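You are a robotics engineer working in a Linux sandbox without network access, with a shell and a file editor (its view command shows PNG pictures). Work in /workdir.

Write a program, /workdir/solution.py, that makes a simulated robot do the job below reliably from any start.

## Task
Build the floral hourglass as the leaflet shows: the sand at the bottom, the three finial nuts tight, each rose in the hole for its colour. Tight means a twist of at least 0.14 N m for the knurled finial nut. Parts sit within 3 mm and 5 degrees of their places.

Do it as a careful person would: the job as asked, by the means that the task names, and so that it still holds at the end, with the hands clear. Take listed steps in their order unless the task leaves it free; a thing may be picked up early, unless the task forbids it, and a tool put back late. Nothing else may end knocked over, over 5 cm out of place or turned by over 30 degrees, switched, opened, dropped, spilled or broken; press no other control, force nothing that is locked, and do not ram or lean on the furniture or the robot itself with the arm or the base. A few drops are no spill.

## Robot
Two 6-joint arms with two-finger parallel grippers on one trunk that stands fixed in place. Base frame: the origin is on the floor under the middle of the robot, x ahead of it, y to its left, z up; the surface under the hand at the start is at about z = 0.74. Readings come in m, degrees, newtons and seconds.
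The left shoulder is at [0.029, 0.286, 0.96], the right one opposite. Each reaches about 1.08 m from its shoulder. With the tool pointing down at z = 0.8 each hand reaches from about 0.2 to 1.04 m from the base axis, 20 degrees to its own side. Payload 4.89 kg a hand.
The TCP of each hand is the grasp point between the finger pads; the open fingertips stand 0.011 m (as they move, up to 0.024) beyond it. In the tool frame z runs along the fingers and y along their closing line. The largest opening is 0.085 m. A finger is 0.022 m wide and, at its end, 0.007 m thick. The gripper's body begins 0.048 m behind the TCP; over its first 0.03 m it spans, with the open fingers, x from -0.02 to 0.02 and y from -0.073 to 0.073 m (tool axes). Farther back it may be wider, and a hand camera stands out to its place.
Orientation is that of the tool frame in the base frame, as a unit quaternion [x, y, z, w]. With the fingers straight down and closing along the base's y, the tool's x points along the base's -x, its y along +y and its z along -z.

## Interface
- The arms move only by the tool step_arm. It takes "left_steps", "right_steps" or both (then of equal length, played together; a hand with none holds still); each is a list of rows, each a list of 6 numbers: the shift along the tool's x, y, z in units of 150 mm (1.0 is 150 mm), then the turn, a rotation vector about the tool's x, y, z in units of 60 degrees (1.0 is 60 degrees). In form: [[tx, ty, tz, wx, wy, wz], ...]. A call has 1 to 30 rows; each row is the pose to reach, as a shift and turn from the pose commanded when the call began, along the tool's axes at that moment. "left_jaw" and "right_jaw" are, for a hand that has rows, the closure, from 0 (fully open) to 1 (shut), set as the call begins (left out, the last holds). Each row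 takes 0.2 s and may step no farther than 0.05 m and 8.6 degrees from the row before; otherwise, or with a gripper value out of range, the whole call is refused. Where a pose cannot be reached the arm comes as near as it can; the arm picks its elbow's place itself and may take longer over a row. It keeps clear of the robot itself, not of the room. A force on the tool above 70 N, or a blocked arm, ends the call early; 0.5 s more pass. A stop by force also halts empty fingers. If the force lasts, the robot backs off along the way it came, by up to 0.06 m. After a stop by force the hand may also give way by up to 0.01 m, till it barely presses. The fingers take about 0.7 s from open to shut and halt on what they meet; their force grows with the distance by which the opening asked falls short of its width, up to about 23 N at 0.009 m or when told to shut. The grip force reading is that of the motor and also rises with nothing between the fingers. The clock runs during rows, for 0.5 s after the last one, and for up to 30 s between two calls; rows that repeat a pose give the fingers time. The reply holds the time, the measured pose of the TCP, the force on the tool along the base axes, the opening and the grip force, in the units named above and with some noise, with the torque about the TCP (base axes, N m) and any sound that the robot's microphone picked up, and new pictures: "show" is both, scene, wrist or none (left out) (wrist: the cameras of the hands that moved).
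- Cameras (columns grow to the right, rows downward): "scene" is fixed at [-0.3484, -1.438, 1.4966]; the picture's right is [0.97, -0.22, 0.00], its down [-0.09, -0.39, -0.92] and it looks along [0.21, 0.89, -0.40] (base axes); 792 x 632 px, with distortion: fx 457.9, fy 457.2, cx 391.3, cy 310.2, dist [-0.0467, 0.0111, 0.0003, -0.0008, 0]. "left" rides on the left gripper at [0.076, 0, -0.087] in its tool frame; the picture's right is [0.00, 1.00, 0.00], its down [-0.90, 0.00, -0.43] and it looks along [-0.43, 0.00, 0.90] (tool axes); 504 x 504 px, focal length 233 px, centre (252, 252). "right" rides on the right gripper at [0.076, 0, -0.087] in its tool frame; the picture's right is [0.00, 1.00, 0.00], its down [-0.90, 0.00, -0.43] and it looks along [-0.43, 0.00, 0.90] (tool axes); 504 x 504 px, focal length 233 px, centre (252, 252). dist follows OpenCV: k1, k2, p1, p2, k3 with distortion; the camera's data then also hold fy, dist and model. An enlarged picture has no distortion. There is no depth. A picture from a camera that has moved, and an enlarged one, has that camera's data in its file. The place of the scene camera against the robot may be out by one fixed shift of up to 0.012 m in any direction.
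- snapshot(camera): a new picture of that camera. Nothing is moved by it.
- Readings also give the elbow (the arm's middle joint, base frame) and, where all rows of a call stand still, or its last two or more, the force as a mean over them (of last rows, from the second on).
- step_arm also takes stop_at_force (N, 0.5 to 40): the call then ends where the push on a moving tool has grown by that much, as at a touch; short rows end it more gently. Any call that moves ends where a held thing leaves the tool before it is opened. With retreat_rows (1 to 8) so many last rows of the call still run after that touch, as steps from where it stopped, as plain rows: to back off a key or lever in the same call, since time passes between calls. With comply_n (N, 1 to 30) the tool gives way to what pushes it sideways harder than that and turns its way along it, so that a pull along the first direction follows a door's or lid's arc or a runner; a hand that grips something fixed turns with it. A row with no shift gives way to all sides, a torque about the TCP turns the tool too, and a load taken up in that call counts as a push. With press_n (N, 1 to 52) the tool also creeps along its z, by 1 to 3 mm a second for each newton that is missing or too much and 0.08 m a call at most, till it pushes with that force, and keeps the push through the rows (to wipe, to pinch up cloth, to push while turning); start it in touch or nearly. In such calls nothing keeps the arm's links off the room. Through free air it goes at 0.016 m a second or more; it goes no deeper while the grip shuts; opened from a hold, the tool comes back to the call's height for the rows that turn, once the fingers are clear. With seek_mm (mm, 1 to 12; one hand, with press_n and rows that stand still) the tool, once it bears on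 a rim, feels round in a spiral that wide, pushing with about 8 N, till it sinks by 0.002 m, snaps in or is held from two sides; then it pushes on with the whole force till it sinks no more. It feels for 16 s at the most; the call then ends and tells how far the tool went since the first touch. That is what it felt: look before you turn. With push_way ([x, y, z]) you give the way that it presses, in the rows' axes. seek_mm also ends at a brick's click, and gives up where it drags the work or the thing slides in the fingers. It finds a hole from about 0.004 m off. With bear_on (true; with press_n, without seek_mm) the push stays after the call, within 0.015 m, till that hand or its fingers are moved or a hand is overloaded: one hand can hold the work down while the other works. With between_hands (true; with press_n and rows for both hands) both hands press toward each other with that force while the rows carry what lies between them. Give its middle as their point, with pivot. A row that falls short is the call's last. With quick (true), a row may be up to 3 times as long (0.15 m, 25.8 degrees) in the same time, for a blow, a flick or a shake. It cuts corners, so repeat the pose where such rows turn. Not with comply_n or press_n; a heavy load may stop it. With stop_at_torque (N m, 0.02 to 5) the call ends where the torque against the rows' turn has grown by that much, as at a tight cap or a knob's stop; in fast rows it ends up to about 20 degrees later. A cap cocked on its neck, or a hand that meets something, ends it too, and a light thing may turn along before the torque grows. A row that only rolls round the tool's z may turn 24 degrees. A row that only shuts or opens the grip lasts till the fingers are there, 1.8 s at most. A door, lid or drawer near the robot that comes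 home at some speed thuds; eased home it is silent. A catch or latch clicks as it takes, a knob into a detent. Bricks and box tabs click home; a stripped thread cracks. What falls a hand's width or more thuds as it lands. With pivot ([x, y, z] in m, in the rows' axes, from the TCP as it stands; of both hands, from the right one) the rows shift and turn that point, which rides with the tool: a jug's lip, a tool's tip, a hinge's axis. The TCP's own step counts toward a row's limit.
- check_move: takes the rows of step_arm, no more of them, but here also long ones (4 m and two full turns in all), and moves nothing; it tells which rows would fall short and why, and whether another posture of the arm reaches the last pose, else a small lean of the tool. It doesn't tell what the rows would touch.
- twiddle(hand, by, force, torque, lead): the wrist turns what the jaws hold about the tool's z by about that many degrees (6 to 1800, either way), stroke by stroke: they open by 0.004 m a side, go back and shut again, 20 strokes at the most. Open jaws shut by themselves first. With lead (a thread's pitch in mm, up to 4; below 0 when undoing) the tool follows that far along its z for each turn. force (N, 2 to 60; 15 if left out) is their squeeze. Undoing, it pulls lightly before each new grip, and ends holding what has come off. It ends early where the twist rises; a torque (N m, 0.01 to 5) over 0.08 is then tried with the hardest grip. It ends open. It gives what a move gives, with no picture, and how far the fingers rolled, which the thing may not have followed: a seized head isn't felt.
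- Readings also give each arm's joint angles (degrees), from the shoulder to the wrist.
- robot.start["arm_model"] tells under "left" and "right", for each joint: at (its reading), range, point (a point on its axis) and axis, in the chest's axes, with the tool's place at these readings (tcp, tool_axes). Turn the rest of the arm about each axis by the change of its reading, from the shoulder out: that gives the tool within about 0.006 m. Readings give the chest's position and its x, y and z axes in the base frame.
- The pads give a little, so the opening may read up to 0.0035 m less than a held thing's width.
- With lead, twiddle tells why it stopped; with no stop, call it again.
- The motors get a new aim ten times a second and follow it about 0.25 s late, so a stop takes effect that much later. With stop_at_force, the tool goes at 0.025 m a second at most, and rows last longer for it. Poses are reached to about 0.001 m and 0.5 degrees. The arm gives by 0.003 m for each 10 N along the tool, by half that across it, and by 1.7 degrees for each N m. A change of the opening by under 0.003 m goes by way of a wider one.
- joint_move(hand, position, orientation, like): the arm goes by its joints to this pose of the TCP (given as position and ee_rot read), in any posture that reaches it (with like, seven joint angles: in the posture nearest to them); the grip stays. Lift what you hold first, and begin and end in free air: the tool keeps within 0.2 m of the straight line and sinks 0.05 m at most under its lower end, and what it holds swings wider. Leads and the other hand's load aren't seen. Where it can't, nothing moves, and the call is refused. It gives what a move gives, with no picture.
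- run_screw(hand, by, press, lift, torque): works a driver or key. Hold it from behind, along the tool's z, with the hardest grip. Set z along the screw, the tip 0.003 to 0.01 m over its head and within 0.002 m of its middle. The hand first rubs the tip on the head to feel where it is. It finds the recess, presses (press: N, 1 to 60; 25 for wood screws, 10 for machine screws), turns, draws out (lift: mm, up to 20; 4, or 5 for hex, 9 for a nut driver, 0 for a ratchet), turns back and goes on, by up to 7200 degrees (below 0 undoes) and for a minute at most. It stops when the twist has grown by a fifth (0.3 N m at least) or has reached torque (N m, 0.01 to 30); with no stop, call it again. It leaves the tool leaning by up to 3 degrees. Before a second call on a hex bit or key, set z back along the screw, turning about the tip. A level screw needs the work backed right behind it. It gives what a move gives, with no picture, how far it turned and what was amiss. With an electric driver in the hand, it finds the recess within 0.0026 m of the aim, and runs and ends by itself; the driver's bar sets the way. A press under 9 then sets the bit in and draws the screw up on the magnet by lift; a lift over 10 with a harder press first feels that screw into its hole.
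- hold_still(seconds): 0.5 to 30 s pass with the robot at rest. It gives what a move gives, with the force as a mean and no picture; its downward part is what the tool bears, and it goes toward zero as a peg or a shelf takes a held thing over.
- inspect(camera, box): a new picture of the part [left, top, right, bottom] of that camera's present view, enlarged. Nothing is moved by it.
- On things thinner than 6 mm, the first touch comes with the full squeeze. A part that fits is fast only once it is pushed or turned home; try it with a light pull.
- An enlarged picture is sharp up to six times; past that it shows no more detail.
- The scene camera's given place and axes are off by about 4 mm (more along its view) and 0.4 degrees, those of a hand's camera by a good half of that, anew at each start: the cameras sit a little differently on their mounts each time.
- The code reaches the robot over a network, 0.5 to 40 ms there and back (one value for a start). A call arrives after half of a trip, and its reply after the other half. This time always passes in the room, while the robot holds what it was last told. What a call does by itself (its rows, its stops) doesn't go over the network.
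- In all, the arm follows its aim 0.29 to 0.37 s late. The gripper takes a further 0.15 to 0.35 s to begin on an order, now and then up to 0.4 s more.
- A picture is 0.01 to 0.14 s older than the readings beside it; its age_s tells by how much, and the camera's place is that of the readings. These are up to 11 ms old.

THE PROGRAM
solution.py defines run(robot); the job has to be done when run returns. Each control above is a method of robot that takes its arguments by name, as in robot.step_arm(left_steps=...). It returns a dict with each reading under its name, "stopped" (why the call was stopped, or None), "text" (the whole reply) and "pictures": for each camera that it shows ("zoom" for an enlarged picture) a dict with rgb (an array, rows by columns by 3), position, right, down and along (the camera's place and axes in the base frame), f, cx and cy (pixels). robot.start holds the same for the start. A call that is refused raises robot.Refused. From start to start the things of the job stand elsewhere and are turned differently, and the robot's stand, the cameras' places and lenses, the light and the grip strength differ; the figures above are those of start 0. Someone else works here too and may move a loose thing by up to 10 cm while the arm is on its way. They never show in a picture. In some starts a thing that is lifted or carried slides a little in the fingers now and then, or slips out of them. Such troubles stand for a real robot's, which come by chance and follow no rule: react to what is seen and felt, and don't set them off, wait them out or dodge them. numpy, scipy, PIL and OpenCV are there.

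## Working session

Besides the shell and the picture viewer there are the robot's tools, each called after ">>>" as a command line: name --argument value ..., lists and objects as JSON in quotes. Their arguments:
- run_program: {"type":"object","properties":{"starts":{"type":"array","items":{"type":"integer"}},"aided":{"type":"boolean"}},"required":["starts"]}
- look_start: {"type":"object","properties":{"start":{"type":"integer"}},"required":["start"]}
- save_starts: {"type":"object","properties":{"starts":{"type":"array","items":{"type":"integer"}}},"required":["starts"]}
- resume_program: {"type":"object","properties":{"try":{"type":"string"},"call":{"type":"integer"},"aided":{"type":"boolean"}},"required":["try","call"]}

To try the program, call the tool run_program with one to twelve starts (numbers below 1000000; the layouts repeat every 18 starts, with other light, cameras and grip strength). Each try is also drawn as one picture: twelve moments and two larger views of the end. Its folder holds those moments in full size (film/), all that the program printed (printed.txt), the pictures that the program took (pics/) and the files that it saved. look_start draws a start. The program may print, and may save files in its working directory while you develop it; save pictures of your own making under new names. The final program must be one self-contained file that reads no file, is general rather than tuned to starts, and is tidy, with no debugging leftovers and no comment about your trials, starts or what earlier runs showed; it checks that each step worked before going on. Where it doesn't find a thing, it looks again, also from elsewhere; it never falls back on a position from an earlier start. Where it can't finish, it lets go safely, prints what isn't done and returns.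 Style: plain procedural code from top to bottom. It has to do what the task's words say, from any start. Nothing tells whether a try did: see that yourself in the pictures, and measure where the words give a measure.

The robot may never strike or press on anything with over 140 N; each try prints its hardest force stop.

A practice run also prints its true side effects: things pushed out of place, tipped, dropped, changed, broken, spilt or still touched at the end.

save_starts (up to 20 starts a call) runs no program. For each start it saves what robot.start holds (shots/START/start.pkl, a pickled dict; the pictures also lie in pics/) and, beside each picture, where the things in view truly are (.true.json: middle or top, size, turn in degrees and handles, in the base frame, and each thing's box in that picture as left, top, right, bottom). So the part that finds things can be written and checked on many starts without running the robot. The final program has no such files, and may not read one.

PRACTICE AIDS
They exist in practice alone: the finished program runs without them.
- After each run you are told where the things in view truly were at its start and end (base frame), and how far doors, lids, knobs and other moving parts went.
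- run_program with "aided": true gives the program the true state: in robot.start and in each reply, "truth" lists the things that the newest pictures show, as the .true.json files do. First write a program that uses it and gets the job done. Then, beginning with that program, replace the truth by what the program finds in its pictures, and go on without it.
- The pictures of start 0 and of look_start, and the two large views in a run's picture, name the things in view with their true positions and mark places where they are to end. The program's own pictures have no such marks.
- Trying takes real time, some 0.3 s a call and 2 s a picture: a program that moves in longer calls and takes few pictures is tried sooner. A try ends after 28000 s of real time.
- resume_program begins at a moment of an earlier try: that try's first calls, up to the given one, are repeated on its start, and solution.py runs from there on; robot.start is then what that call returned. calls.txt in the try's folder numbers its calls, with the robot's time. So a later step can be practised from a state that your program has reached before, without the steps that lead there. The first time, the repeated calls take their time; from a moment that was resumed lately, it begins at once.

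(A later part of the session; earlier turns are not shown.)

View /workdir/m.png

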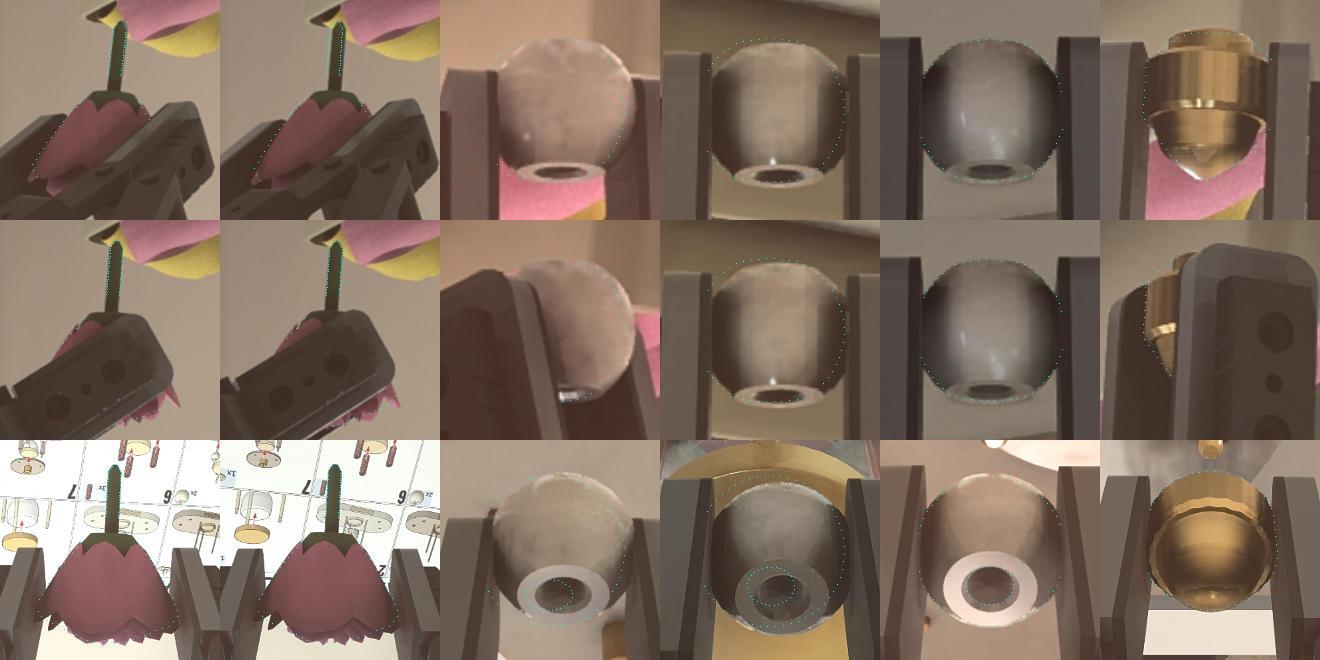

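```bash
cd /workdir && wc -l src/*.py && cat src/00_head.py src/10_geometry.py src/20_pictures.py
```

```text
  115 src/00_head.py
   97 src/10_geometry.py
  135 src/20_pictures.py
  113 src/30_base.py
  202 src/40_parts.py
  188 src/45_scene.py
  118 src/50_body.py
  194 src/60_motion.py
  132 src/70_survey.py
  173 src/80_plan.py
  291 src/85_handle.py
   99 src/90_job.py
 1857 total
"""Build the floral hourglass. Lengths are in mm, angles in degrees, forces in N."""
import functools
import itertools

import cv2
import numpy as np
from scipy import ndimage
from scipy.sparse.csgraph import connected_components
from scipy.spatial import cKDTree
from scipy.spatial.distance import cdist
from scipy.spatial.transform import Rotation

EX, EY, UP = np.eye(3)
CUBE = np.array(list(itertools.product((0, 1), repeat=3)))

# The robot.
HANDS = ("left", "right")
UPPER_ARM, FOREARM, WRIST_OFFSET, WRIST_LINK, WRIST_TO_TCP, ARM_RADIUS = 425.0, 392.0, 133.5, 100.0, 242.0, 56.0
ROLL_LIMIT = 168.0  # of the last joint
SIDE_LIMITS = (-740.0, 578.0)  # arms and hands stay between these, clear of the wall and the other table
OPEN = 85.0
GIVE = 0.3  # of the arm along the tool, in mm per N
FINGER_BOXES = 10
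APPROACH = 55.0  # the hand comes straight down onto a part from this height
RELEASE_MARGIN = 8.0  # the fingers open by this much to let go
CAMERA_AT = np.array([76.0, 0, -87])
CAMERA_AXES = np.array([[0, 1, 0], [-0.903, 0, -0.43], [-0.43, 0, 0.903]])
FOCAL = 233.0
MOUNT_SPREAD = (2, 2, 4, 0.005, 0.005, 0.005, 0.003, 0.5, 0.5, 0.5)  # how large the errors of a camera may be
SURVEY_BOX = (112, 0, 392, 280)
FREE_VIEW = 0.1  # slope of the rays beyond which the open fingers come into the picture

# The marble base, in its own frame.
TABLE_Z = 740.0
WORK_AREA = ((-260, -560), (280, 600))
CELL = 1.5  # of the maps of the table
BOARD_THICK, BASE_THICK = 8.5, 24.0
BASE_STRAIGHT, BASE_RADIUS, BASE_BEVEL = 75.0, 64.8, 0.6
ROD_RADIUS, ROD_TOP = 2.3, 120.0
RODS = 44.0 * np.array([[1, 0, 0], [-0.5, 0.75 ** 0.5, 0], [-0.5, -0.75 ** 0.5, 0]])
EYELETS = np.array([[18.0, 105, 0], [-30, 85, 0], [18, -105, 0], [-30, -85, 0]])
EYELET_COLOURS = ("pink", "cream", "cream", "pink")
EYELET_HOLE = 2.45

# The parts, as turned shapes: pieces of one colour, each a list of (place along the axis, radius).
STEM = [(-24.5, 0.6), (-22.5, 1.8), (-6, 1.8)]
BLOOM = [(-4, 6.5), (3, 12), (10, 16.5), (16, 19.5), (19, 17.5), (24, 6)]
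ROSES = ("pink", "cream", "orange")
COUNTS = {"plate": 1, "cup": 1, "pink": 2, "orange": 1, "glass": 1, "cream": 2, "sleeve": 6, "nut": 3, "bead": 3,
          "holder": 6, "pin": 12, "stub": 6}
JOB_KINDS = list(COUNTS)[:-3]
NAMES = {kind: kind + " rose" * (kind in ROSES) for kind in JOB_KINDS}
THREAD_LEAD = 0.8
TIGHT = 0.2  # N m, with a margin over what the job asks for
SHAPES = {
    "glass": [("magenta", [(-50.5, 21.2), (-49, 22.8), (-31.2, 23.9), (-20, 1)])],
    "cup": [("shiny", [(-5, 29), (4.3, 29), (5, 28.3)])],
    "sleeve": [("magenta", [(-22.5, 6.8), (22.5, 6.8)])],
    "bead": [("white", [(s, (10.3 ** 2 - s * s) ** 0.5) for s in np.linspace(-8.4, 8.4, 11)])],
    "plate": [("white", [(-14, 57), (-13, 58), (-9, 58), (-8, 57)]), ("shiny", [(-8, 12), (13, 12), (14, 11)])],
    "nut": [("shiny", [(-11, 7), (-7, 10.9), (1.2, 10.9), (7.1, 6.4), (11.2, 0.5)])],
    "holder": [("warm", [(-11.5, 9), (10.5, 9), (11.5, 8)])],
    "pin": [("warm", [(-6.5, 2.2), (6.5, 2.2)])],
    "stub": [("warm", [(-2, 2.0), (2, 2.0)])],
    **{rose: [(rose, BLOOM), ("stem", STEM)] for rose in ROSES},
}
# Circles on a part: (place, radius, colour within, cosine of the view to the axis beyond which it shows).
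MARKS = {
    "sleeve": [(22.1, 3.1, "dark", 0.55), (-22.1, 3.1, "dark", -0.55)],
    "bead": [(8.0, 3.1, "dark", 0.5), (-8.0, 3.1, "dark", -0.5)],
    "plate": [(13.2, 2.3, "dark", 0.7)],
    "nut": [(2.3, 8.9, "warm", 0.9), (-10.6, 2.2, "dark", -0.6)],
    "holder": [(11.0, 2.7, "dark", 0.55)],
    **dict.fromkeys(ROSES, [(-3, 8, "calyx", -0.6)]),
}
PLATE_TOP, PLATE_HOLE = -8.0, 3.3
GLASS_BODY = [(-52, 23), (-50, 25), (-25, 25), (0, 6), (25, 25), (50, 25), (52, 23)]
RESTING_TILTS = {"glass": (0, 42, 58, 90, 180), "sleeve": (0, 90), "bead": (0, 90), "nut": (0, 90, 128),
                 **dict.fromkeys(ROSES, (65, 180, 50, 80))}
SPOT_HEIGHTS = {"glass": (18, 90), "cup": (10, 19), "sleeve": (7, 24), "bead": (9, 16), "plate": (18, 30),
                "pin": (7,), "stub": (3,)}
STANDS = {"cup": 10, "plate": 12}  # these may rest on a stand of that height
ROUGHNESS = {"calyx": 1.5, **dict.fromkeys(ROSES, 2.0)}  # how far such an edge strays from the turned shape
REVERSIBLE = ("sleeve", "bead")
MIRRORING = ("bead", "nut")  # between the dark fingers their edges may be lighter or darker than what is behind

# Ways to hold a part, the best first: (place on its axis, how far the fingertips reach past it, width).
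GRIPS = {"glass": [(38, 11, 50), (-38, 11, 50)], "cup": [(0, 5, 58)], "sleeve": [(15, 7.5, 13.6), (12, 4, 13.6), (3, 4, 13.6)],
         "bead": [(0, 5, 20.6), (0, 3.5, 20.6)], "plate": [(3, 8, 24)], "nut": [(-3, 4.7, 21.8), (-1, 3.5, 21.8)],
         **dict.fromkeys(ROSES, [(13, 10, 39), (13, 6, 39), (-18, 7, 3.6), (-14, 3.5, 3.6)])}
LENGTHWISE_GRIPS = {"sleeve": [(0, 4, 45)], **dict.fromkeys(ROSES, [(10, 4.5, 32)])}  # to get it out of a tight place
STEEPEST_HOLD = {"glass": 20, "cup": 0, "plate": 0, "nut": 0}  # of the tool to the part's axis when it is fitted

# Colours, from lightness, magenta and warmth (logarithmic, against the board).
# The first rise by one or more across an edge; those named after a part are one on it and zero elsewhere.
OPPONENT = np.float32([[1 / 3, 1, 1], [1 / 3, -2, 0], [1 / 3, 1, -1]])
COLOURS = {
    **dict.fromkeys(("light", "any"), lambda l, m, w: l / 0.2),
    "dark": lambda l, m, w: -l / 0.3,
    "warm": lambda l, m, w: (w - m) / 0.2,
    "shiny": lambda l, m, w: l / 0.3 + (w - m) / 0.25,
    "white": lambda l, m, w: l / 0.12 + m / 0.06 - w / 0.1,
    "magenta": lambda l, m, w: np.minimum(m, 0.3) / 0.12,
    **dict.fromkeys(("stem", "calyx"), lambda l, m, w: ramp(m + 0.3 * w, -0.08, -0.18) * ramp(w, -0.15, -0.08)),
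    "pink": lambda l, m, w: ramp(m, 0.25, 0.42),
    "orange": lambda l, m, w: ramp(w + m, 0.3, 0.45) * ramp(m, 0.35, 0.25) * ramp(w, 0.25, 0.35),
    "cream": lambda l, m, w: ramp(m, -0.018, -0.05) * ramp(m, -0.26, -0.18) * ramp(w, 0.26, 0.19) * ramp(w, -0.12, -0.05),
    "glass": lambda l, m, w: ramp(m, 0.1, 0.16) * ramp(m, 0.5, 0.42) * ramp(w, 0.35, 0.25),
    "sleeve": lambda l, m, w: ramp(m, 0.05, 0.11) * ramp(m, 0.4, 0.32) * ramp(w, 0.42, 0.34),
    "bead": lambda l, m, w: ramp(np.abs(m), 0.1, 0.06) * ramp(w, 0.04, -0.03),
    **dict.fromkeys(("cup", "plate", "nut"), lambda l, m, w: ramp(w - m, 0.14, 0.3) * ramp(m + 0.14 * w, 0, -0.035)),
    **dict.fromkeys(("holder", "pin", "stub"), lambda l, m, w: ramp(w, 0.1, 0.18) * ramp(np.abs(m + 0.02), 0.1, 0.06)),
}

world = {}  # the robot, its last readings and all that has been found out about the scene
# ---------------------------------------------------------------- geometry

def vec(*values):
    return np.array(values, float)


def unit(v):
    return v / (length(v)[..., None] + 1e-12)


def length(v):
    return np.sqrt(np.einsum("...i,...i", v, v))


def cross(a, b):
    """For single vectors, where numpy's is slow."""
    return vec(a[1] * b[2] - a[2] * b[1], a[2] * b[0] - a[0] * b[2], a[0] * b[1] - a[1] * b[0])


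def heading(degrees):
    """Level unit vector(s) at that angle from the base frame's x."""
    a = np.radians(degrees)
    return np.stack([np.cos(a), np.sin(a), 0 * a], -1)


def bearing(v):
    return np.degrees(np.arctan2(v[1], v[0]))


def turn(axis, degrees):
    return cv2.Rodrigues(unit(axis) * np.radians(degrees))[0]


def turn_by(rotation_vector):
    return cv2.Rodrigues(np.asarray(rotation_vector, float))[0]


def angle(a, b):
    return np.degrees(np.arccos(np.clip(unit(a) @ unit(b), -1, 1)))


def swing(a, b):
    """The shortest rotation that takes direction a to direction b."""
    normal = cross(a, b)
    return turn(normal if length(normal) > 1e-8 else across(a)[0], angle(a, b))


def across(axis):
    """Two unit vectors square to the axis and to each other."""
    first = EX if abs(axis[0]) < 0.8 else EY
    first = unit(first - axis * (first @ axis))
    return first, cross(axis, first)


def wrap(degrees):
    return (degrees + 180) % 360 - 180


def rings(profile, centre, axis, count=48):
    """Points on the circles (place along the axis, radius) of a turned shape."""
    first, second = across(axis)
    a = np.arange(count) * 2 * np.pi / count
    spokes = np.outer(np.cos(a), first) + np.outer(np.sin(a), second)
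    place, radius = np.asarray(profile, float).T[:, :, None, None]
    return (centre + place * axis + radius * spokes).reshape(-1, 3)


def grid(xs, ys, z):
    x, y = np.meshgrid(xs, ys, indexing="ij")
    return np.stack([x, y, np.full(x.shape, z)], -1).astype(float)


def stadium(count):
    """Points and outward normals of the marble base's outline, in its own frame."""
    straight, arc = 2 * BASE_STRAIGHT, np.pi * BASE_RADIUS
    run = (np.arange(count // 2) + 0.5) * (straight + arc) / (count // 2)
    normals = heading(np.degrees(np.maximum(run - straight, 0) / BASE_RADIUS))
    points = BASE_RADIUS * normals + np.outer(np.minimum(run, straight) - BASE_STRAIGHT, EY)
    return np.vstack([points, -points]), np.vstack([normals, -normals])


def on_base(points):
    """From the marble base's frame (origin in the middle of its top) to the robot's."""
    return world["base"] + np.asarray(points, float) @ world["base_axes"].T


def from_base(points):
    return (points - world["base"]) @ world["base_axes"]


def on_site(points):
    """From the frame of the work place, which is where the base stood at first, to the robot's."""
    return world["site"] + np.asarray(points, float) @ world["site_axes"].T


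def from_site(points):
    return (points - world["site"]) @ world["site_axes"]
# ---------------------------------------------------------------- pictures

def make_view(picture, hand, reply):
    """A picture as lightness, magenta and warmth, with its camera and where both grippers were."""
    rgb = cv2.GaussianBlur(np.asarray(picture["rgb"], np.float32), (0, 0), 0.7)
    u, _, v = np.linalg.svd([picture["right"], picture["down"], picture["along"]])
    view = {"image": np.log(rgb + 8) @ OPPONENT, "hand": hand, "fields": {},
            "red_clipped": (rgb[..., 0] > 249) & (rgb[..., 1] < 215),
            "given": (1000 * np.asarray(picture["position"], float), u @ v, picture["f"]),
            "middle": vec(picture["cx"], picture["cy"]) - 0.5,
            "grippers": [(*tool_pose(reply, h), 1000 * reply[h + "_finger_gap"]) for h in HANDS]}
    view["rgb"] = picture["rgb"]  #D
    return aim(view)


def tool_pose(reply, hand):
    position = 1000 * np.array(reply[hand + "_position"]) + world["mount"][hand][7:]
    return position, Rotation.from_quat(reply[hand + "_ee_rot"]).as_matrix()


def aim(view):
    """Apply the camera's measured errors (shift, turn, focal scale, the arm's own offset) to a view."""
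    eye, axes, focal = view["given"]
    error = world["mount"][view["hand"]]
    view["eye"] = eye + error[:3] @ axes + error[7:]
    view["axes"] = turn_by(error[3:6]).T @ axes
    view["focal"] = focal * (1 + error[6])
    return view


def project(view, points):
    local = (points - view["eye"]) @ view["axes"].T
    return view["middle"] + view["focal"] * local[..., :2] / np.maximum(local[..., 2:], 1)


def pixels_per_mm(view, point):
    return view["focal"] / np.maximum((point - view["eye"]) @ view["axes"][2], 1)


def rays(view, uv):
    local = (uv - view["middle"]) / view["focal"]
    return local @ view["axes"][:2] + view["axes"][2]


def in_frame(view, uv, margin=3):
    rows, columns = view["image"].shape[:2]
    return (uv > margin).all(-1) & (uv < vec(columns, rows) - 1 - margin).all(-1)


def sample(image, uv):
    """Picture values at a two-dimensional array of pixel places."""
    return cv2.remap(image, np.ascontiguousarray(uv, np.float32), None, cv2.INTER_LINEAR,
                     borderMode=cv2.BORDER_REPLICATE)


def hidden(view, points):
    """Which points have a part of a gripper between them and the camera."""
    blocked = np.zeros(len(points), bool)
    for hand, (position, axes, gap) in zip(HANDS, view["grippers"]):
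        low, high = gripper_boxes(gap)
        if hand == view["hand"]:
            low, high = low[:FINGER_BOXES], high[:FINGER_BOXES]
        eye = (view["eye"] - position) @ axes
        way = ((points - position) @ axes - eye)[:, None]
        way = np.where(np.abs(way) < 1e-6, 1e-6, way)
        a, b = (low - eye) / way, (high - eye) / way
        enter, leave = np.minimum(a, b).max(-1), np.maximum(a, b).min(-1)
        blocked |= ((enter < leave) & (enter < 1) & (leave > 0)).any(-1)
    return blocked


def ramp(x, zero, one):
    return np.clip((x - zero) / (one - zero), 0, 1)


def field(view, colour):
    """A picture that is about one higher on that colour than beside it."""
    if colour not in view["fields"]:
        light, magenta, warmth = np.moveaxis(view["image"] - world["cast"][view["hand"]], -1, 0)
        value = COLOURS[colour](light, magenta, warmth)
        if colour in ("orange", "pink", "sleeve"):
            lost = np.float32(0.18) * view["red_clipped"]
            value = np.maximum(value, COLOURS[colour](light, magenta + lost, warmth + lost))
        view["fields"][colour] = np.ascontiguousarray(value, np.float32)
    return view["fields"][colour]


def find_edges(view, points, normals, colour, reach):
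    """Along each normal, the offset in pixels to the edge of that colour, and how clear it is (0 to 1)."""
    uv = project(view, points)
    steps = np.arange(-reach - 4, reach + 5)
    line = uv[:, None] + steps[:, None] * normals[:, None]
    side = normals[:, None, ::-1] * vec(1, -1)
    values = sum(sample(view["image"], line + k * side) for k in (-1, 0, 1)) / 3
    values = np.dstack([np.exp((values[..., 0] - 5) * 0.8) / 0.8, values[..., 1:] * 1.5])
    slope = length(values[:, 4:-2] - values[:, 2:-4])
    level = sample(field(view, colour), line)
    drop = 1 if colour == "any" else np.clip(level[:, 1:-5] - level[:, 5:-1], 0, 0.6) / 0.6
    is_peak = (slope[:, 1:-1] >= slope[:, :-2]) & (slope[:, 1:-1] > slope[:, 2:])
    clear = (slope / (slope + 0.04) * drop)[:, 1:-1] * is_peak
    best = np.argmax(clear * np.exp(-0.5 * (steps[4:-4] / reach) ** 2), 1)
    rows = np.arange(len(uv))
    before, peak, after = (slope[rows, best + k] for k in range(3))
    offset = best - reach + np.clip(0.5 * (after - before) / np.maximum(2 * peak - before - after, 1e-6), -1, 1)
    return offset, clear[rows, best] * in_frame(view, uv + offset[:, None] * normals)


def pull_directions(view, points, normals):
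    """How each point's picture moves along its normal (pixels) when the point moves (mm)."""
    local = (points - view["eye"]) @ view["axes"].T
    depth = local[:, 2:]
    inward = -(normals * local[:, :2]).sum(1, keepdims=True) / depth
    return view["focal"] / depth * np.hstack([normals, inward]) @ view["axes"]


def outline(view, corners, count):
    """Evenly spaced points on the silhouette of a convex body, with their outward normals in the picture."""
    uv = project(view, corners)
    order = cv2.convexHull(uv.astype(np.float32), returnPoints=False)[:, 0]
    order = np.append(order, order[0])
    sides = np.diff(uv[order], axis=0)
    run = np.append(0, np.cumsum(length(sides) + 1e-9))
    at = (np.arange(count) + 0.5) * run[-1] / count
    k = np.searchsorted(run, at) - 1
    share = ((at - run[k]) / (run[k + 1] - run[k]))[:, None]
    points = corners[order[k]] * (1 - share) + corners[order[k + 1]] * share
    return points, unit(sides[k, ::-1] * vec(1, -1))


def visible(view, edges):
    """Of edges (points, normals, colour), the stretches inside the picture and not behind a gripper."""
    points = np.vstack([edge[0] for edge in edges])
    keep = in_frame(view, project(view, points), 6) & ~hidden(view, points)
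    keeps = np.split(keep, np.cumsum([len(edge[0]) for edge in edges]))
    return [(p[k], n[k], colour) for (p, n, colour), k in zip(edges, keeps) if k.any()]
```

```bash
cd /workdir && cat src/85_handle.py src/90_job.py
```

```text
# ---------------------------------------------------------------- picking up

def forget(part):
    world["parts"] = [each for each in world["parts"] if each is not part]


def extent(kind):
    return 2 * length(np.array(body(kind))).max()


def nearer_hand(point):
    return "left" if from_base(point)[1] > 0 else "right"


def next_part(kind):
    """The loose part of that kind which looks easiest to take."""
    for _ in range(3):
        loose = [part for part in world["parts"] if part["kind"] == kind]
        if loose:
            return min(loose, key=awkwardness)
        search()
    raise LookupError("no loose %s is to be found" % NAMES[kind])


def awkwardness(part):
    others = np.vstack([part_spheres(each) for each in world["parts"] if each is not part] + [world["fixed"]])
    room = cKDTree(others[:, :3]).query(hull_points(part))[0].min()
    return 30 * len(part.get("failed", ())) + angle(axis_of(part), UP) / 6 - min(room, 25) - 20 * part["score"]


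def neighbour(part):
    """The nearest other loose part, if it lies close enough to be in the fingers' way."""
    gaps = [(cdist(hull_points(part), part_spheres(each)[:, :3]).min(), each) for each in world["parts"]
            if each is not part and each["kind"] in JOB_KINDS]
    return min(gaps + [(25, None)], key=lambda gap: gap[0])[1]


def look_closely(part):
    """A part fitted anew to two near views, and those views."""
    kind, hand = part["kind"], nearer_hand(part["centre"])
    make_way(hand)
    views = near_views(hand, part["centre"], extent(kind) + 50, part)
    forget(part)
    spot = part["centre"] + np.mean(coloured_piece(kind), 0)[0] * axis_of(part)
    upright = abs(axis_of(part)[2]) > 0.99
    again = as_resting(refine(views, part, 3, turn_spread=(0.3, 0.3, 5) if upright else (10, 10, 10)))
    fit = max(again, fit_resting(views, kind, spot) or again, key=lambda each: each["score"])
    log("  look", desc(part), "->", desc(fit), floating(fit), [v["id"] for v in views])  #D
    if fit["score"] < 0.4:
        world["lost"] = True
        raise RuntimeError("the %s is not where it was" % NAMES[kind])
    fit.update(failed=part.get("failed", []), centre=fit["centre"] - np.clip(floating(fit) / 2, -1.5, 1.5) * UP)
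    world["parts"].append(fit)
    return fit, views


def pick(part, views, plan):
    """Take a part as planned and lift it."""
    hand, axes, name = plan["hand"], plan["axes"], NAMES[part["kind"]]
    make_way(hand)
    part["failed"].append(axes)
    travel(hand, plan["position"] + APPROACH * UP, axes, gap=plan["gap"])
    view = close_up(hand, part["centre"], extent(part["kind"]) + 30)
    fit = refine(views + [view] * 3, part, 2, (2, 2, 0.3), (0.3, 0.3, 2))
    log("  last look", desc(fit), quality([view], fit), view["id"])  #D
    if sum(len(edge[0]) for edge in part_edges(view, fit)) > 20 and quality([view], fit) < 0.25:
        raise RuntimeError("the %s has moved" % name)
    position = plan["position"] + fit["centre"] - part["centre"]
    move(hand, position + (APPROACH - 8) * UP, axes, rest=1)
    if not lower(hand, position, axes, [0], 5):
        if pose(hand)[0][2] > position[2] + 3:
            raise RuntimeError("the fingers met something above the %s" % name)
        shift(hand, 1.5 * UP)
    set_gap(hand, 0)
    log("  gripped", opening(hand), plan["width"], pose(hand)[0] - position)  #D
    if not 0.75 * plan["width"] - 1.5 < opening(hand) < 1.15 * plan["width"] + 4:
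        set_gap(hand, plan["gap"])
        raise RuntimeError("the fingers missed the %s" % name)
    forget(part)
    world["held"] = dict(as_held(fit, *pose(hand)), hand=hand, width=opening(hand), failed=part["failed"])
    is_up = shift(hand, 12 * UP, step=4, stop_at_force=12, rest=0) and shift(hand, (APPROACH - 12) * UP, step=15, rest=0)
    check_hold()
    if not is_up:
        raise RuntimeError("the %s did not come up" % name)


def check_hold():
    held = world["held"]
    if opening(held["hand"]) < min(1.5, held["width"] / 2):
        del world["held"]
        world["lost"] = True
        raise RuntimeError("the %s slipped out" % NAMES[held["kind"]])


# ---------------------------------------------------------------- the part in the hand

def held_view(camera):
    """A view of the held part, in the frame of the tool that holds it."""
    held = world["held"]
    position, axes = pose(held["hand"])
    view = close_up(camera, position + axes @ held["centre"], extent(held["kind"]) + 40)
    return dict(view, eye=(view["eye"] - position) @ axes, axes=view["axes"] @ axes,
                grippers=[((p - position) @ axes, axes.T @ r, gap) for p, r, gap in view["grippers"]])


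def measure_held(views):
    """Find how the part sits in the fingers; it may have slid or turned between them."""
    held = world["held"]
    kind = held["kind"]
    grip = vec(0, 0, fingertip(held["width"]) - 7)
    loose = kind in ROSES or kind == "bead"
    spreads = (5, 3 if kind in ROSES else 1, 5), (10, 10, 10) if loose else (0.3, 0.3 if kind == "nut" else 5, 3)
    fits = [refine(views, held, 4 if kind in ROSES else 2, *spreads)]
    for reach, step, most in ((5, 1, 12), (12, 1.5, 48)):
        guesses = [dict(held, centre=grip + turn(EY, a) @ (held["centre"] - grip), axes=turn(EY, a) @ held["axes"])
                   for a in np.arange(-most, most + 1, 4 * step)]
        guess = best_guess(views, guesses, shift_grid(reach, step)[:, [0, 2, 1]], step)
        fits.append(refine(views, guess, 1.5 * step, *spreads))
    fit = max(fits, key=lambda each: each["score"] + 0.03 * (each is fits[0])
              - length(each["centre"] - held["centre"]) / 70 - angle(axis_of(each), axis_of(held)) / 300)
    log("  held", [(f["centre"] - held["centre"], round(angle(axis_of(f), axis_of(held)), 1), [round(quality([v], f), 2) for v in views]) for f in (fit, fits[0])], [v["id"] for v in views])  #D
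    if fit["score"] > 0.3:
        world["held"] = fit
    dump("held")  #D


def hover(target, height):
    """Bring the held part to a height over a target; the side from which it goes there."""
    held = world["held"]
    hand = held["hand"]
    merit, side = plan_delivery(hand, held, target, obstacles(hand))
    if side is None:
        raise RuntimeError("there is no room to put the %s as it is held" % NAMES[held["kind"]])
    log("  deliver", merit, side)  #D
    position, axes = delivery(held, target, side)
    now, now_axes = ordered(hand)
    if length(now - position - height * UP) < 10 and max(map(angle, now_axes.T, axes.T)) < 6:
        move(hand, position + height * UP, axes, rest=1)
    else:
        travel(hand, position + height * UP, axes, held)
    check_hold()
    return side


def show_held(seat):
    """Measure the held part over its seat; a small one is shown to the other hand's camera from two sides."""
    held = world["held"]
    hand, kind = held["hand"], held["kind"]
    cloud, load = obstacles(hand), load_boxes(held)
    height = max(seat["entry"] + 25, (190 - seat["place"][2]) * (kind in ROSES))
    high = dict(seat, centre=seat["centre"] + height * UP)
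    final = plan_delivery(hand, held, seat, cloud)[1] or 0
    sides = [side for side in final + np.arange(-180, 180, 15)
             if clearance(hand, *delivery(held, high, side), held["width"], cloud, load) > 8]
    if not sides:
        raise RuntimeError("there is no room for the %s as it is held" % NAMES[kind])
    last = min(sides, key=lambda side: abs(side - final))
    rolls = {side: posture(hand, *delivery(held, high, side))[0] for side in sides}
    facing = bearing(pose(other(hand))[0] - seat["centre"])
    if kind in MIRRORING:
        first = min(sides, key=lambda side: max(abs(wrap(2 * (side - facing))), 30) + abs(rolls[side] - rolls[last]) / 4)
    else:
        first = min(sides, key=lambda side: abs(abs(rolls[side] - rolls[last]) - 60) + abs(rolls[side] - wrist_roll(hand)) / 9)
    views = []
    for side in [last] if first == last or kind in ("glass", "cup", "plate") else [first, last]:
        travel(hand, *delivery(held, high, side), held)
        check_hold()
        views.append(held_view(other(hand)))
    measure_held(views + [held_view(hand)])


def let_go():
    """Open the fingers a little and draw the hand straight up."""
    held = world.pop("held")
    set_gap(held["hand"], held["width"] + RELEASE_MARGIN)
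    rise(held["hand"])


def rise(hand, by=APPROACH):
    shift(hand, by * UP, step=14, rest=0)


def set_down(target):
    """Put the held part on the board, to be taken anew."""
    hand = world["held"]["hand"]
    side = hover(target, 25)
    position, axes = delivery(world["held"], target, side)
    lower(hand, position - 10 * UP, axes, [15, 10, 4], 3.5)
    part = carried(world["held"], *pose(hand))
    del part["hand"]
    let_go()
    world["parts"].append(dict(part, failed=[]))


# ---------------------------------------------------------------- fitting

def height_over(seat):
    held = world["held"]
    return carried(held, *pose(held["hand"]))["centre"][2] - seat["centre"][2]


def slide_in(seat, position, axes):
    """Feel the held part down into its seat, giving way to what guides it; True once it is in."""
    hand, entry, depth = world["held"]["hand"], seat["entry"], seat["release"] or -5
    settle(hand, position + (entry + 5) * UP, axes)
    free = push_felt(hand)
    for goal, force in [(entry - 4, 3.5)] + [(depth, 6.5)] * 6:
        through = lower(hand, position + goal * UP, axes, [entry - goal, entry - 6 - goal, -goal], force)
        check_hold()
        height = height_over(seat)
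        log("  slide", through, height, "entry", entry)  #D
        if through and goal == depth:
            return depth > 0
        if through:
            continue
        if height < seat.get("lands", seat["release"] + 2.5):
            return True
        push = (push_felt(hand) - free) * vec(1, 1, 0)
        log("  push", push)  #D
        if height > entry - 2 and length(push) < 1.5:
            break
        position = vec(*pose(hand)[0][:2], position[2]) + unit(push) * min(0.2 * length(push), 0.8)
        move(hand, vec(*position[:2], pose(hand)[0][2] + 2), axes, rest=1)
    return False


def insert(seat):
    """Bring the held part into its seat: measure, aim and feel, and try round about where it will not go."""
    hand, kind = world["held"]["hand"], seat["kind"]
    for radii in ([0], [0, 0.8, 0.8, 0.8], [0, 1.5, 1.5, 1.5, 1.5, 2.3, 2.3, 2.3, 2.3]):
        show_held(seat)
        if not follow_base([close_up(camera, world["base"], 300) for camera in HANDS]):
            world["lost"] = True
            raise RuntimeError("the base has moved")
        side = hover(seat, seat["entry"] + 22)
        position, axes = delivery(world["held"], seat, side)
        for k, radius in enumerate(radii):
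            if slide_in(seat, position + radius * heading(137.5 * k), axes) and (kind != "nut" or start_thread(hand)):
                return
            rise(hand, seat["entry"] + 8 - height_over(seat))
            if kind == "nut":
                roll(hand, posture(hand, position, axes, 12)[0] - wrist_roll(hand), rest=0)
    raise RuntimeError("the %s does not go in" % NAMES[kind])


def start_thread(hand):
    """Give the nut its first turn under a light push; True if it then holds against a light pull."""
    shift(hand, -THREAD_LEAD * UP, rest=0)
    roll(hand, ROLL_LIMIT - wrist_roll(hand), stop_at_torque=0.1, rest=0)
    height = pose(hand)[0][2]
    shift(hand, 1.6 * UP, step=0.9)
    pull = -push_felt(hand)[2]
    log("  thread", pull, pose(hand)[0][2] - height)  #D
    shift(hand, -GIVE * pull * UP, rest=0)
    return pull > 1.5


def screw_on(seat):
    """Run the nut down its thread in long strokes with a light grip, then tighten it; True if it got tight."""
    held = world["held"]
    hand, stroke = held["hand"], 2 * ROLL_LIMIT * THREAD_LEAD / 360
    while height_over(seat) > 0.3:
        set_gap(hand, held["width"] + 6)
        roll(hand, -ROLL_LIMIT - wrist_roll(hand), rest=1)
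        position, axes = ordered(hand)
        move(hand, vec(*seat["centre"][:2], position[2] - stroke), swing(axes[:, 2], -UP) @ axes,
             gap=held["width"] - 4, rest=5)
        if not roll(hand, 2 * ROLL_LIMIT, stop_at_torque=0.1, rest=0):
            break
        log("  stroke", height_over(seat), world["reply"][hand + "_wrist_force"])  #D
    for _ in range(6):
        why = call("twiddle", hand=hand, by=360, torque=TIGHT, lead=THREAD_LEAD)["stopped"] or ""
        take_reading(hand)
        log("  twiddle", height_over(seat), world["reply"]["fingers rolled"], why or None)  #D
        if "torque asked" in why:
            break
    let_go()
    return "torque asked" in why


def is_seated(seat):
    """Whether the part is in its seat: the pictures show it there, or else it is nowhere else on the table."""
    kind = seat["kind"]
    part = dict(make_part(kind, seat["centre"]), planted=True)
    views = [close_up(hand, seat["centre"], extent(kind) + 40) for hand in HANDS]
    fits = [refine([view], part, 2.5, (1.5, 1.5, 1), (2, 2, 2)) for view in views]
    log("  seated", [(fit["centre"] - part["centre"], round(fit["score"], 2)) for fit in fits], [v["id"] for v in views])  #D
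    if max(fit["score"] for fit in fits) > 0.45:
        return True
    search()
    return sum(each["kind"] == kind and each["score"] > 0.5 for each in world["parts"]) < still_to_fit(kind)
# ---------------------------------------------------------------- the job

def leaflet():
    """The seats in the leaflet's order. Heights over a seat: where a part enters, and where it is let go."""
    def seat(kind, place, height, entry, release=0, **more):
        return dict(more, kind=kind, place=place + height * UP, tilt=0, entry=entry, release=release, done=False)

    middle = np.zeros(3)
    seats = [seat("glass", middle, 52.3, 9), seat("cup", middle, 102.3, 7)]
    for kind, height in (("sleeve", 22.5), ("bead", 53.4), ("sleeve", 84.4)):
        half = body(kind)[-1][0]
        seats += [seat(kind, rod, height, ROD_TOP + half - height, max(ROD_TOP - 30 - half - height, 0), on_rod=True)
                  for rod in RODS]
    seats += [seat("plate", middle, 121.3, 12.7)]
    seats += [seat("nut", rod, 124.3, 6.7, on_rod=True, lands=10) for rod in RODS]
    seats += [seat(colour, eyelet, 4.3, 20) for colour, eyelet in zip(EYELET_COLOURS, EYELETS)]
    return seats + [seat("orange", middle, 139.8, 20)]


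def free_hands():
    """After a setback: get both hands up, and put down what is still held."""
    for hand in HANDS:
        if pose(hand)[0][2] < world["base"][2] + 25:
            rise(hand)
    if "held" in world:
        check_hold()
        held = world["held"]
        hand, cloud = held["hand"], obstacles(held["hand"])
        set_down(max(rests(hand, held, cloud), key=lambda rest: plan_delivery(hand, held, rest, cloud)[0] - rest["cost"]))


def fetch(seat):
    """Pick up a part for a seat, or one that is in its way; the target to which it can be brought."""
    part, views = look_closely(next_part(seat["kind"]))
    world["work_side"] = seat["place"][1]
    plan, blocker = plan_pick(part, [seat]), neighbour(part)
    if (plan is None or plan["room"] < 1.5) and blocker and len(blocker.get("failed", ())) <= len(part["failed"]):
        log("  ASIDE", desc(blocker), plan and plan["room"])  #D
        part, views = look_closely(blocker)
        plan = plan_pick(part, [seat] * (part["kind"] == seat["kind"]))
    if plan is None:
        part["failed"].append(np.eye(3))
        raise RuntimeError("there is no way to take the %s" % NAMES[part["kind"]])
    log("  plan", plan["hand"], plan["merit"], plan["why"], "lean", angle(plan["axes"][:, 2], -UP), "direct" if plan["target"] is seat else plan["target"])  #D
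    pick(part, views, plan)
    return plan["target"]


def fit_part(seat):
    """Get a part of the right kind into a seat, by way of the board if it has to be taken anew."""
    kind = seat["kind"]
    log("STEP", seat["kind"], seat["centre"])  #D
    dump("step")  #D
    for _ in range(12):
        try:
            free_hands()
            if world.pop("lost", False):
                search()
            target = fetch(seat)
            if target is not seat:
                set_down(target)
                continue
            insert(seat)
            if kind in ROSES:
                shift(world["held"]["hand"], -4 * UP, step=1, stop_at_force=7)
            if kind != "nut":
                let_go()
            elif not screw_on(seat) and is_seated(seat):
                raise LookupError("a nut does not get tight")
            if is_seated(seat):
                seat["done"] = True
                return
        except RuntimeError as setback:
            print("Trying again:", setback)
            log("SETBACK", setback)  #D
    raise LookupError("the %s could not be fitted" % NAMES[kind])


def run(robot):
    begin(robot)
    troubles = RuntimeError, LookupError, robot.Refused
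    try:
        survey()
        choose()  #D
        for seat in world["seats"]:
            if seat.get("skip"): continue  #D
            fit_part(seat)
    except troubles as trouble:
        print("Giving up:", trouble)
        log("GIVEUP", __import__("traceback").format_exc())  #D
    try:
        if "board" in world:
            free_hands()
            for hand in HANDS:
                make_way(hand)
    except troubles as trouble:
        print("The hands are not parked:", trouble)
    missing = [NAMES[seat["kind"]] for seat in world["seats"] if not seat["done"]]
    print("Not fitted: " + ", ".join(missing) if missing else "The hourglass is built.")
```

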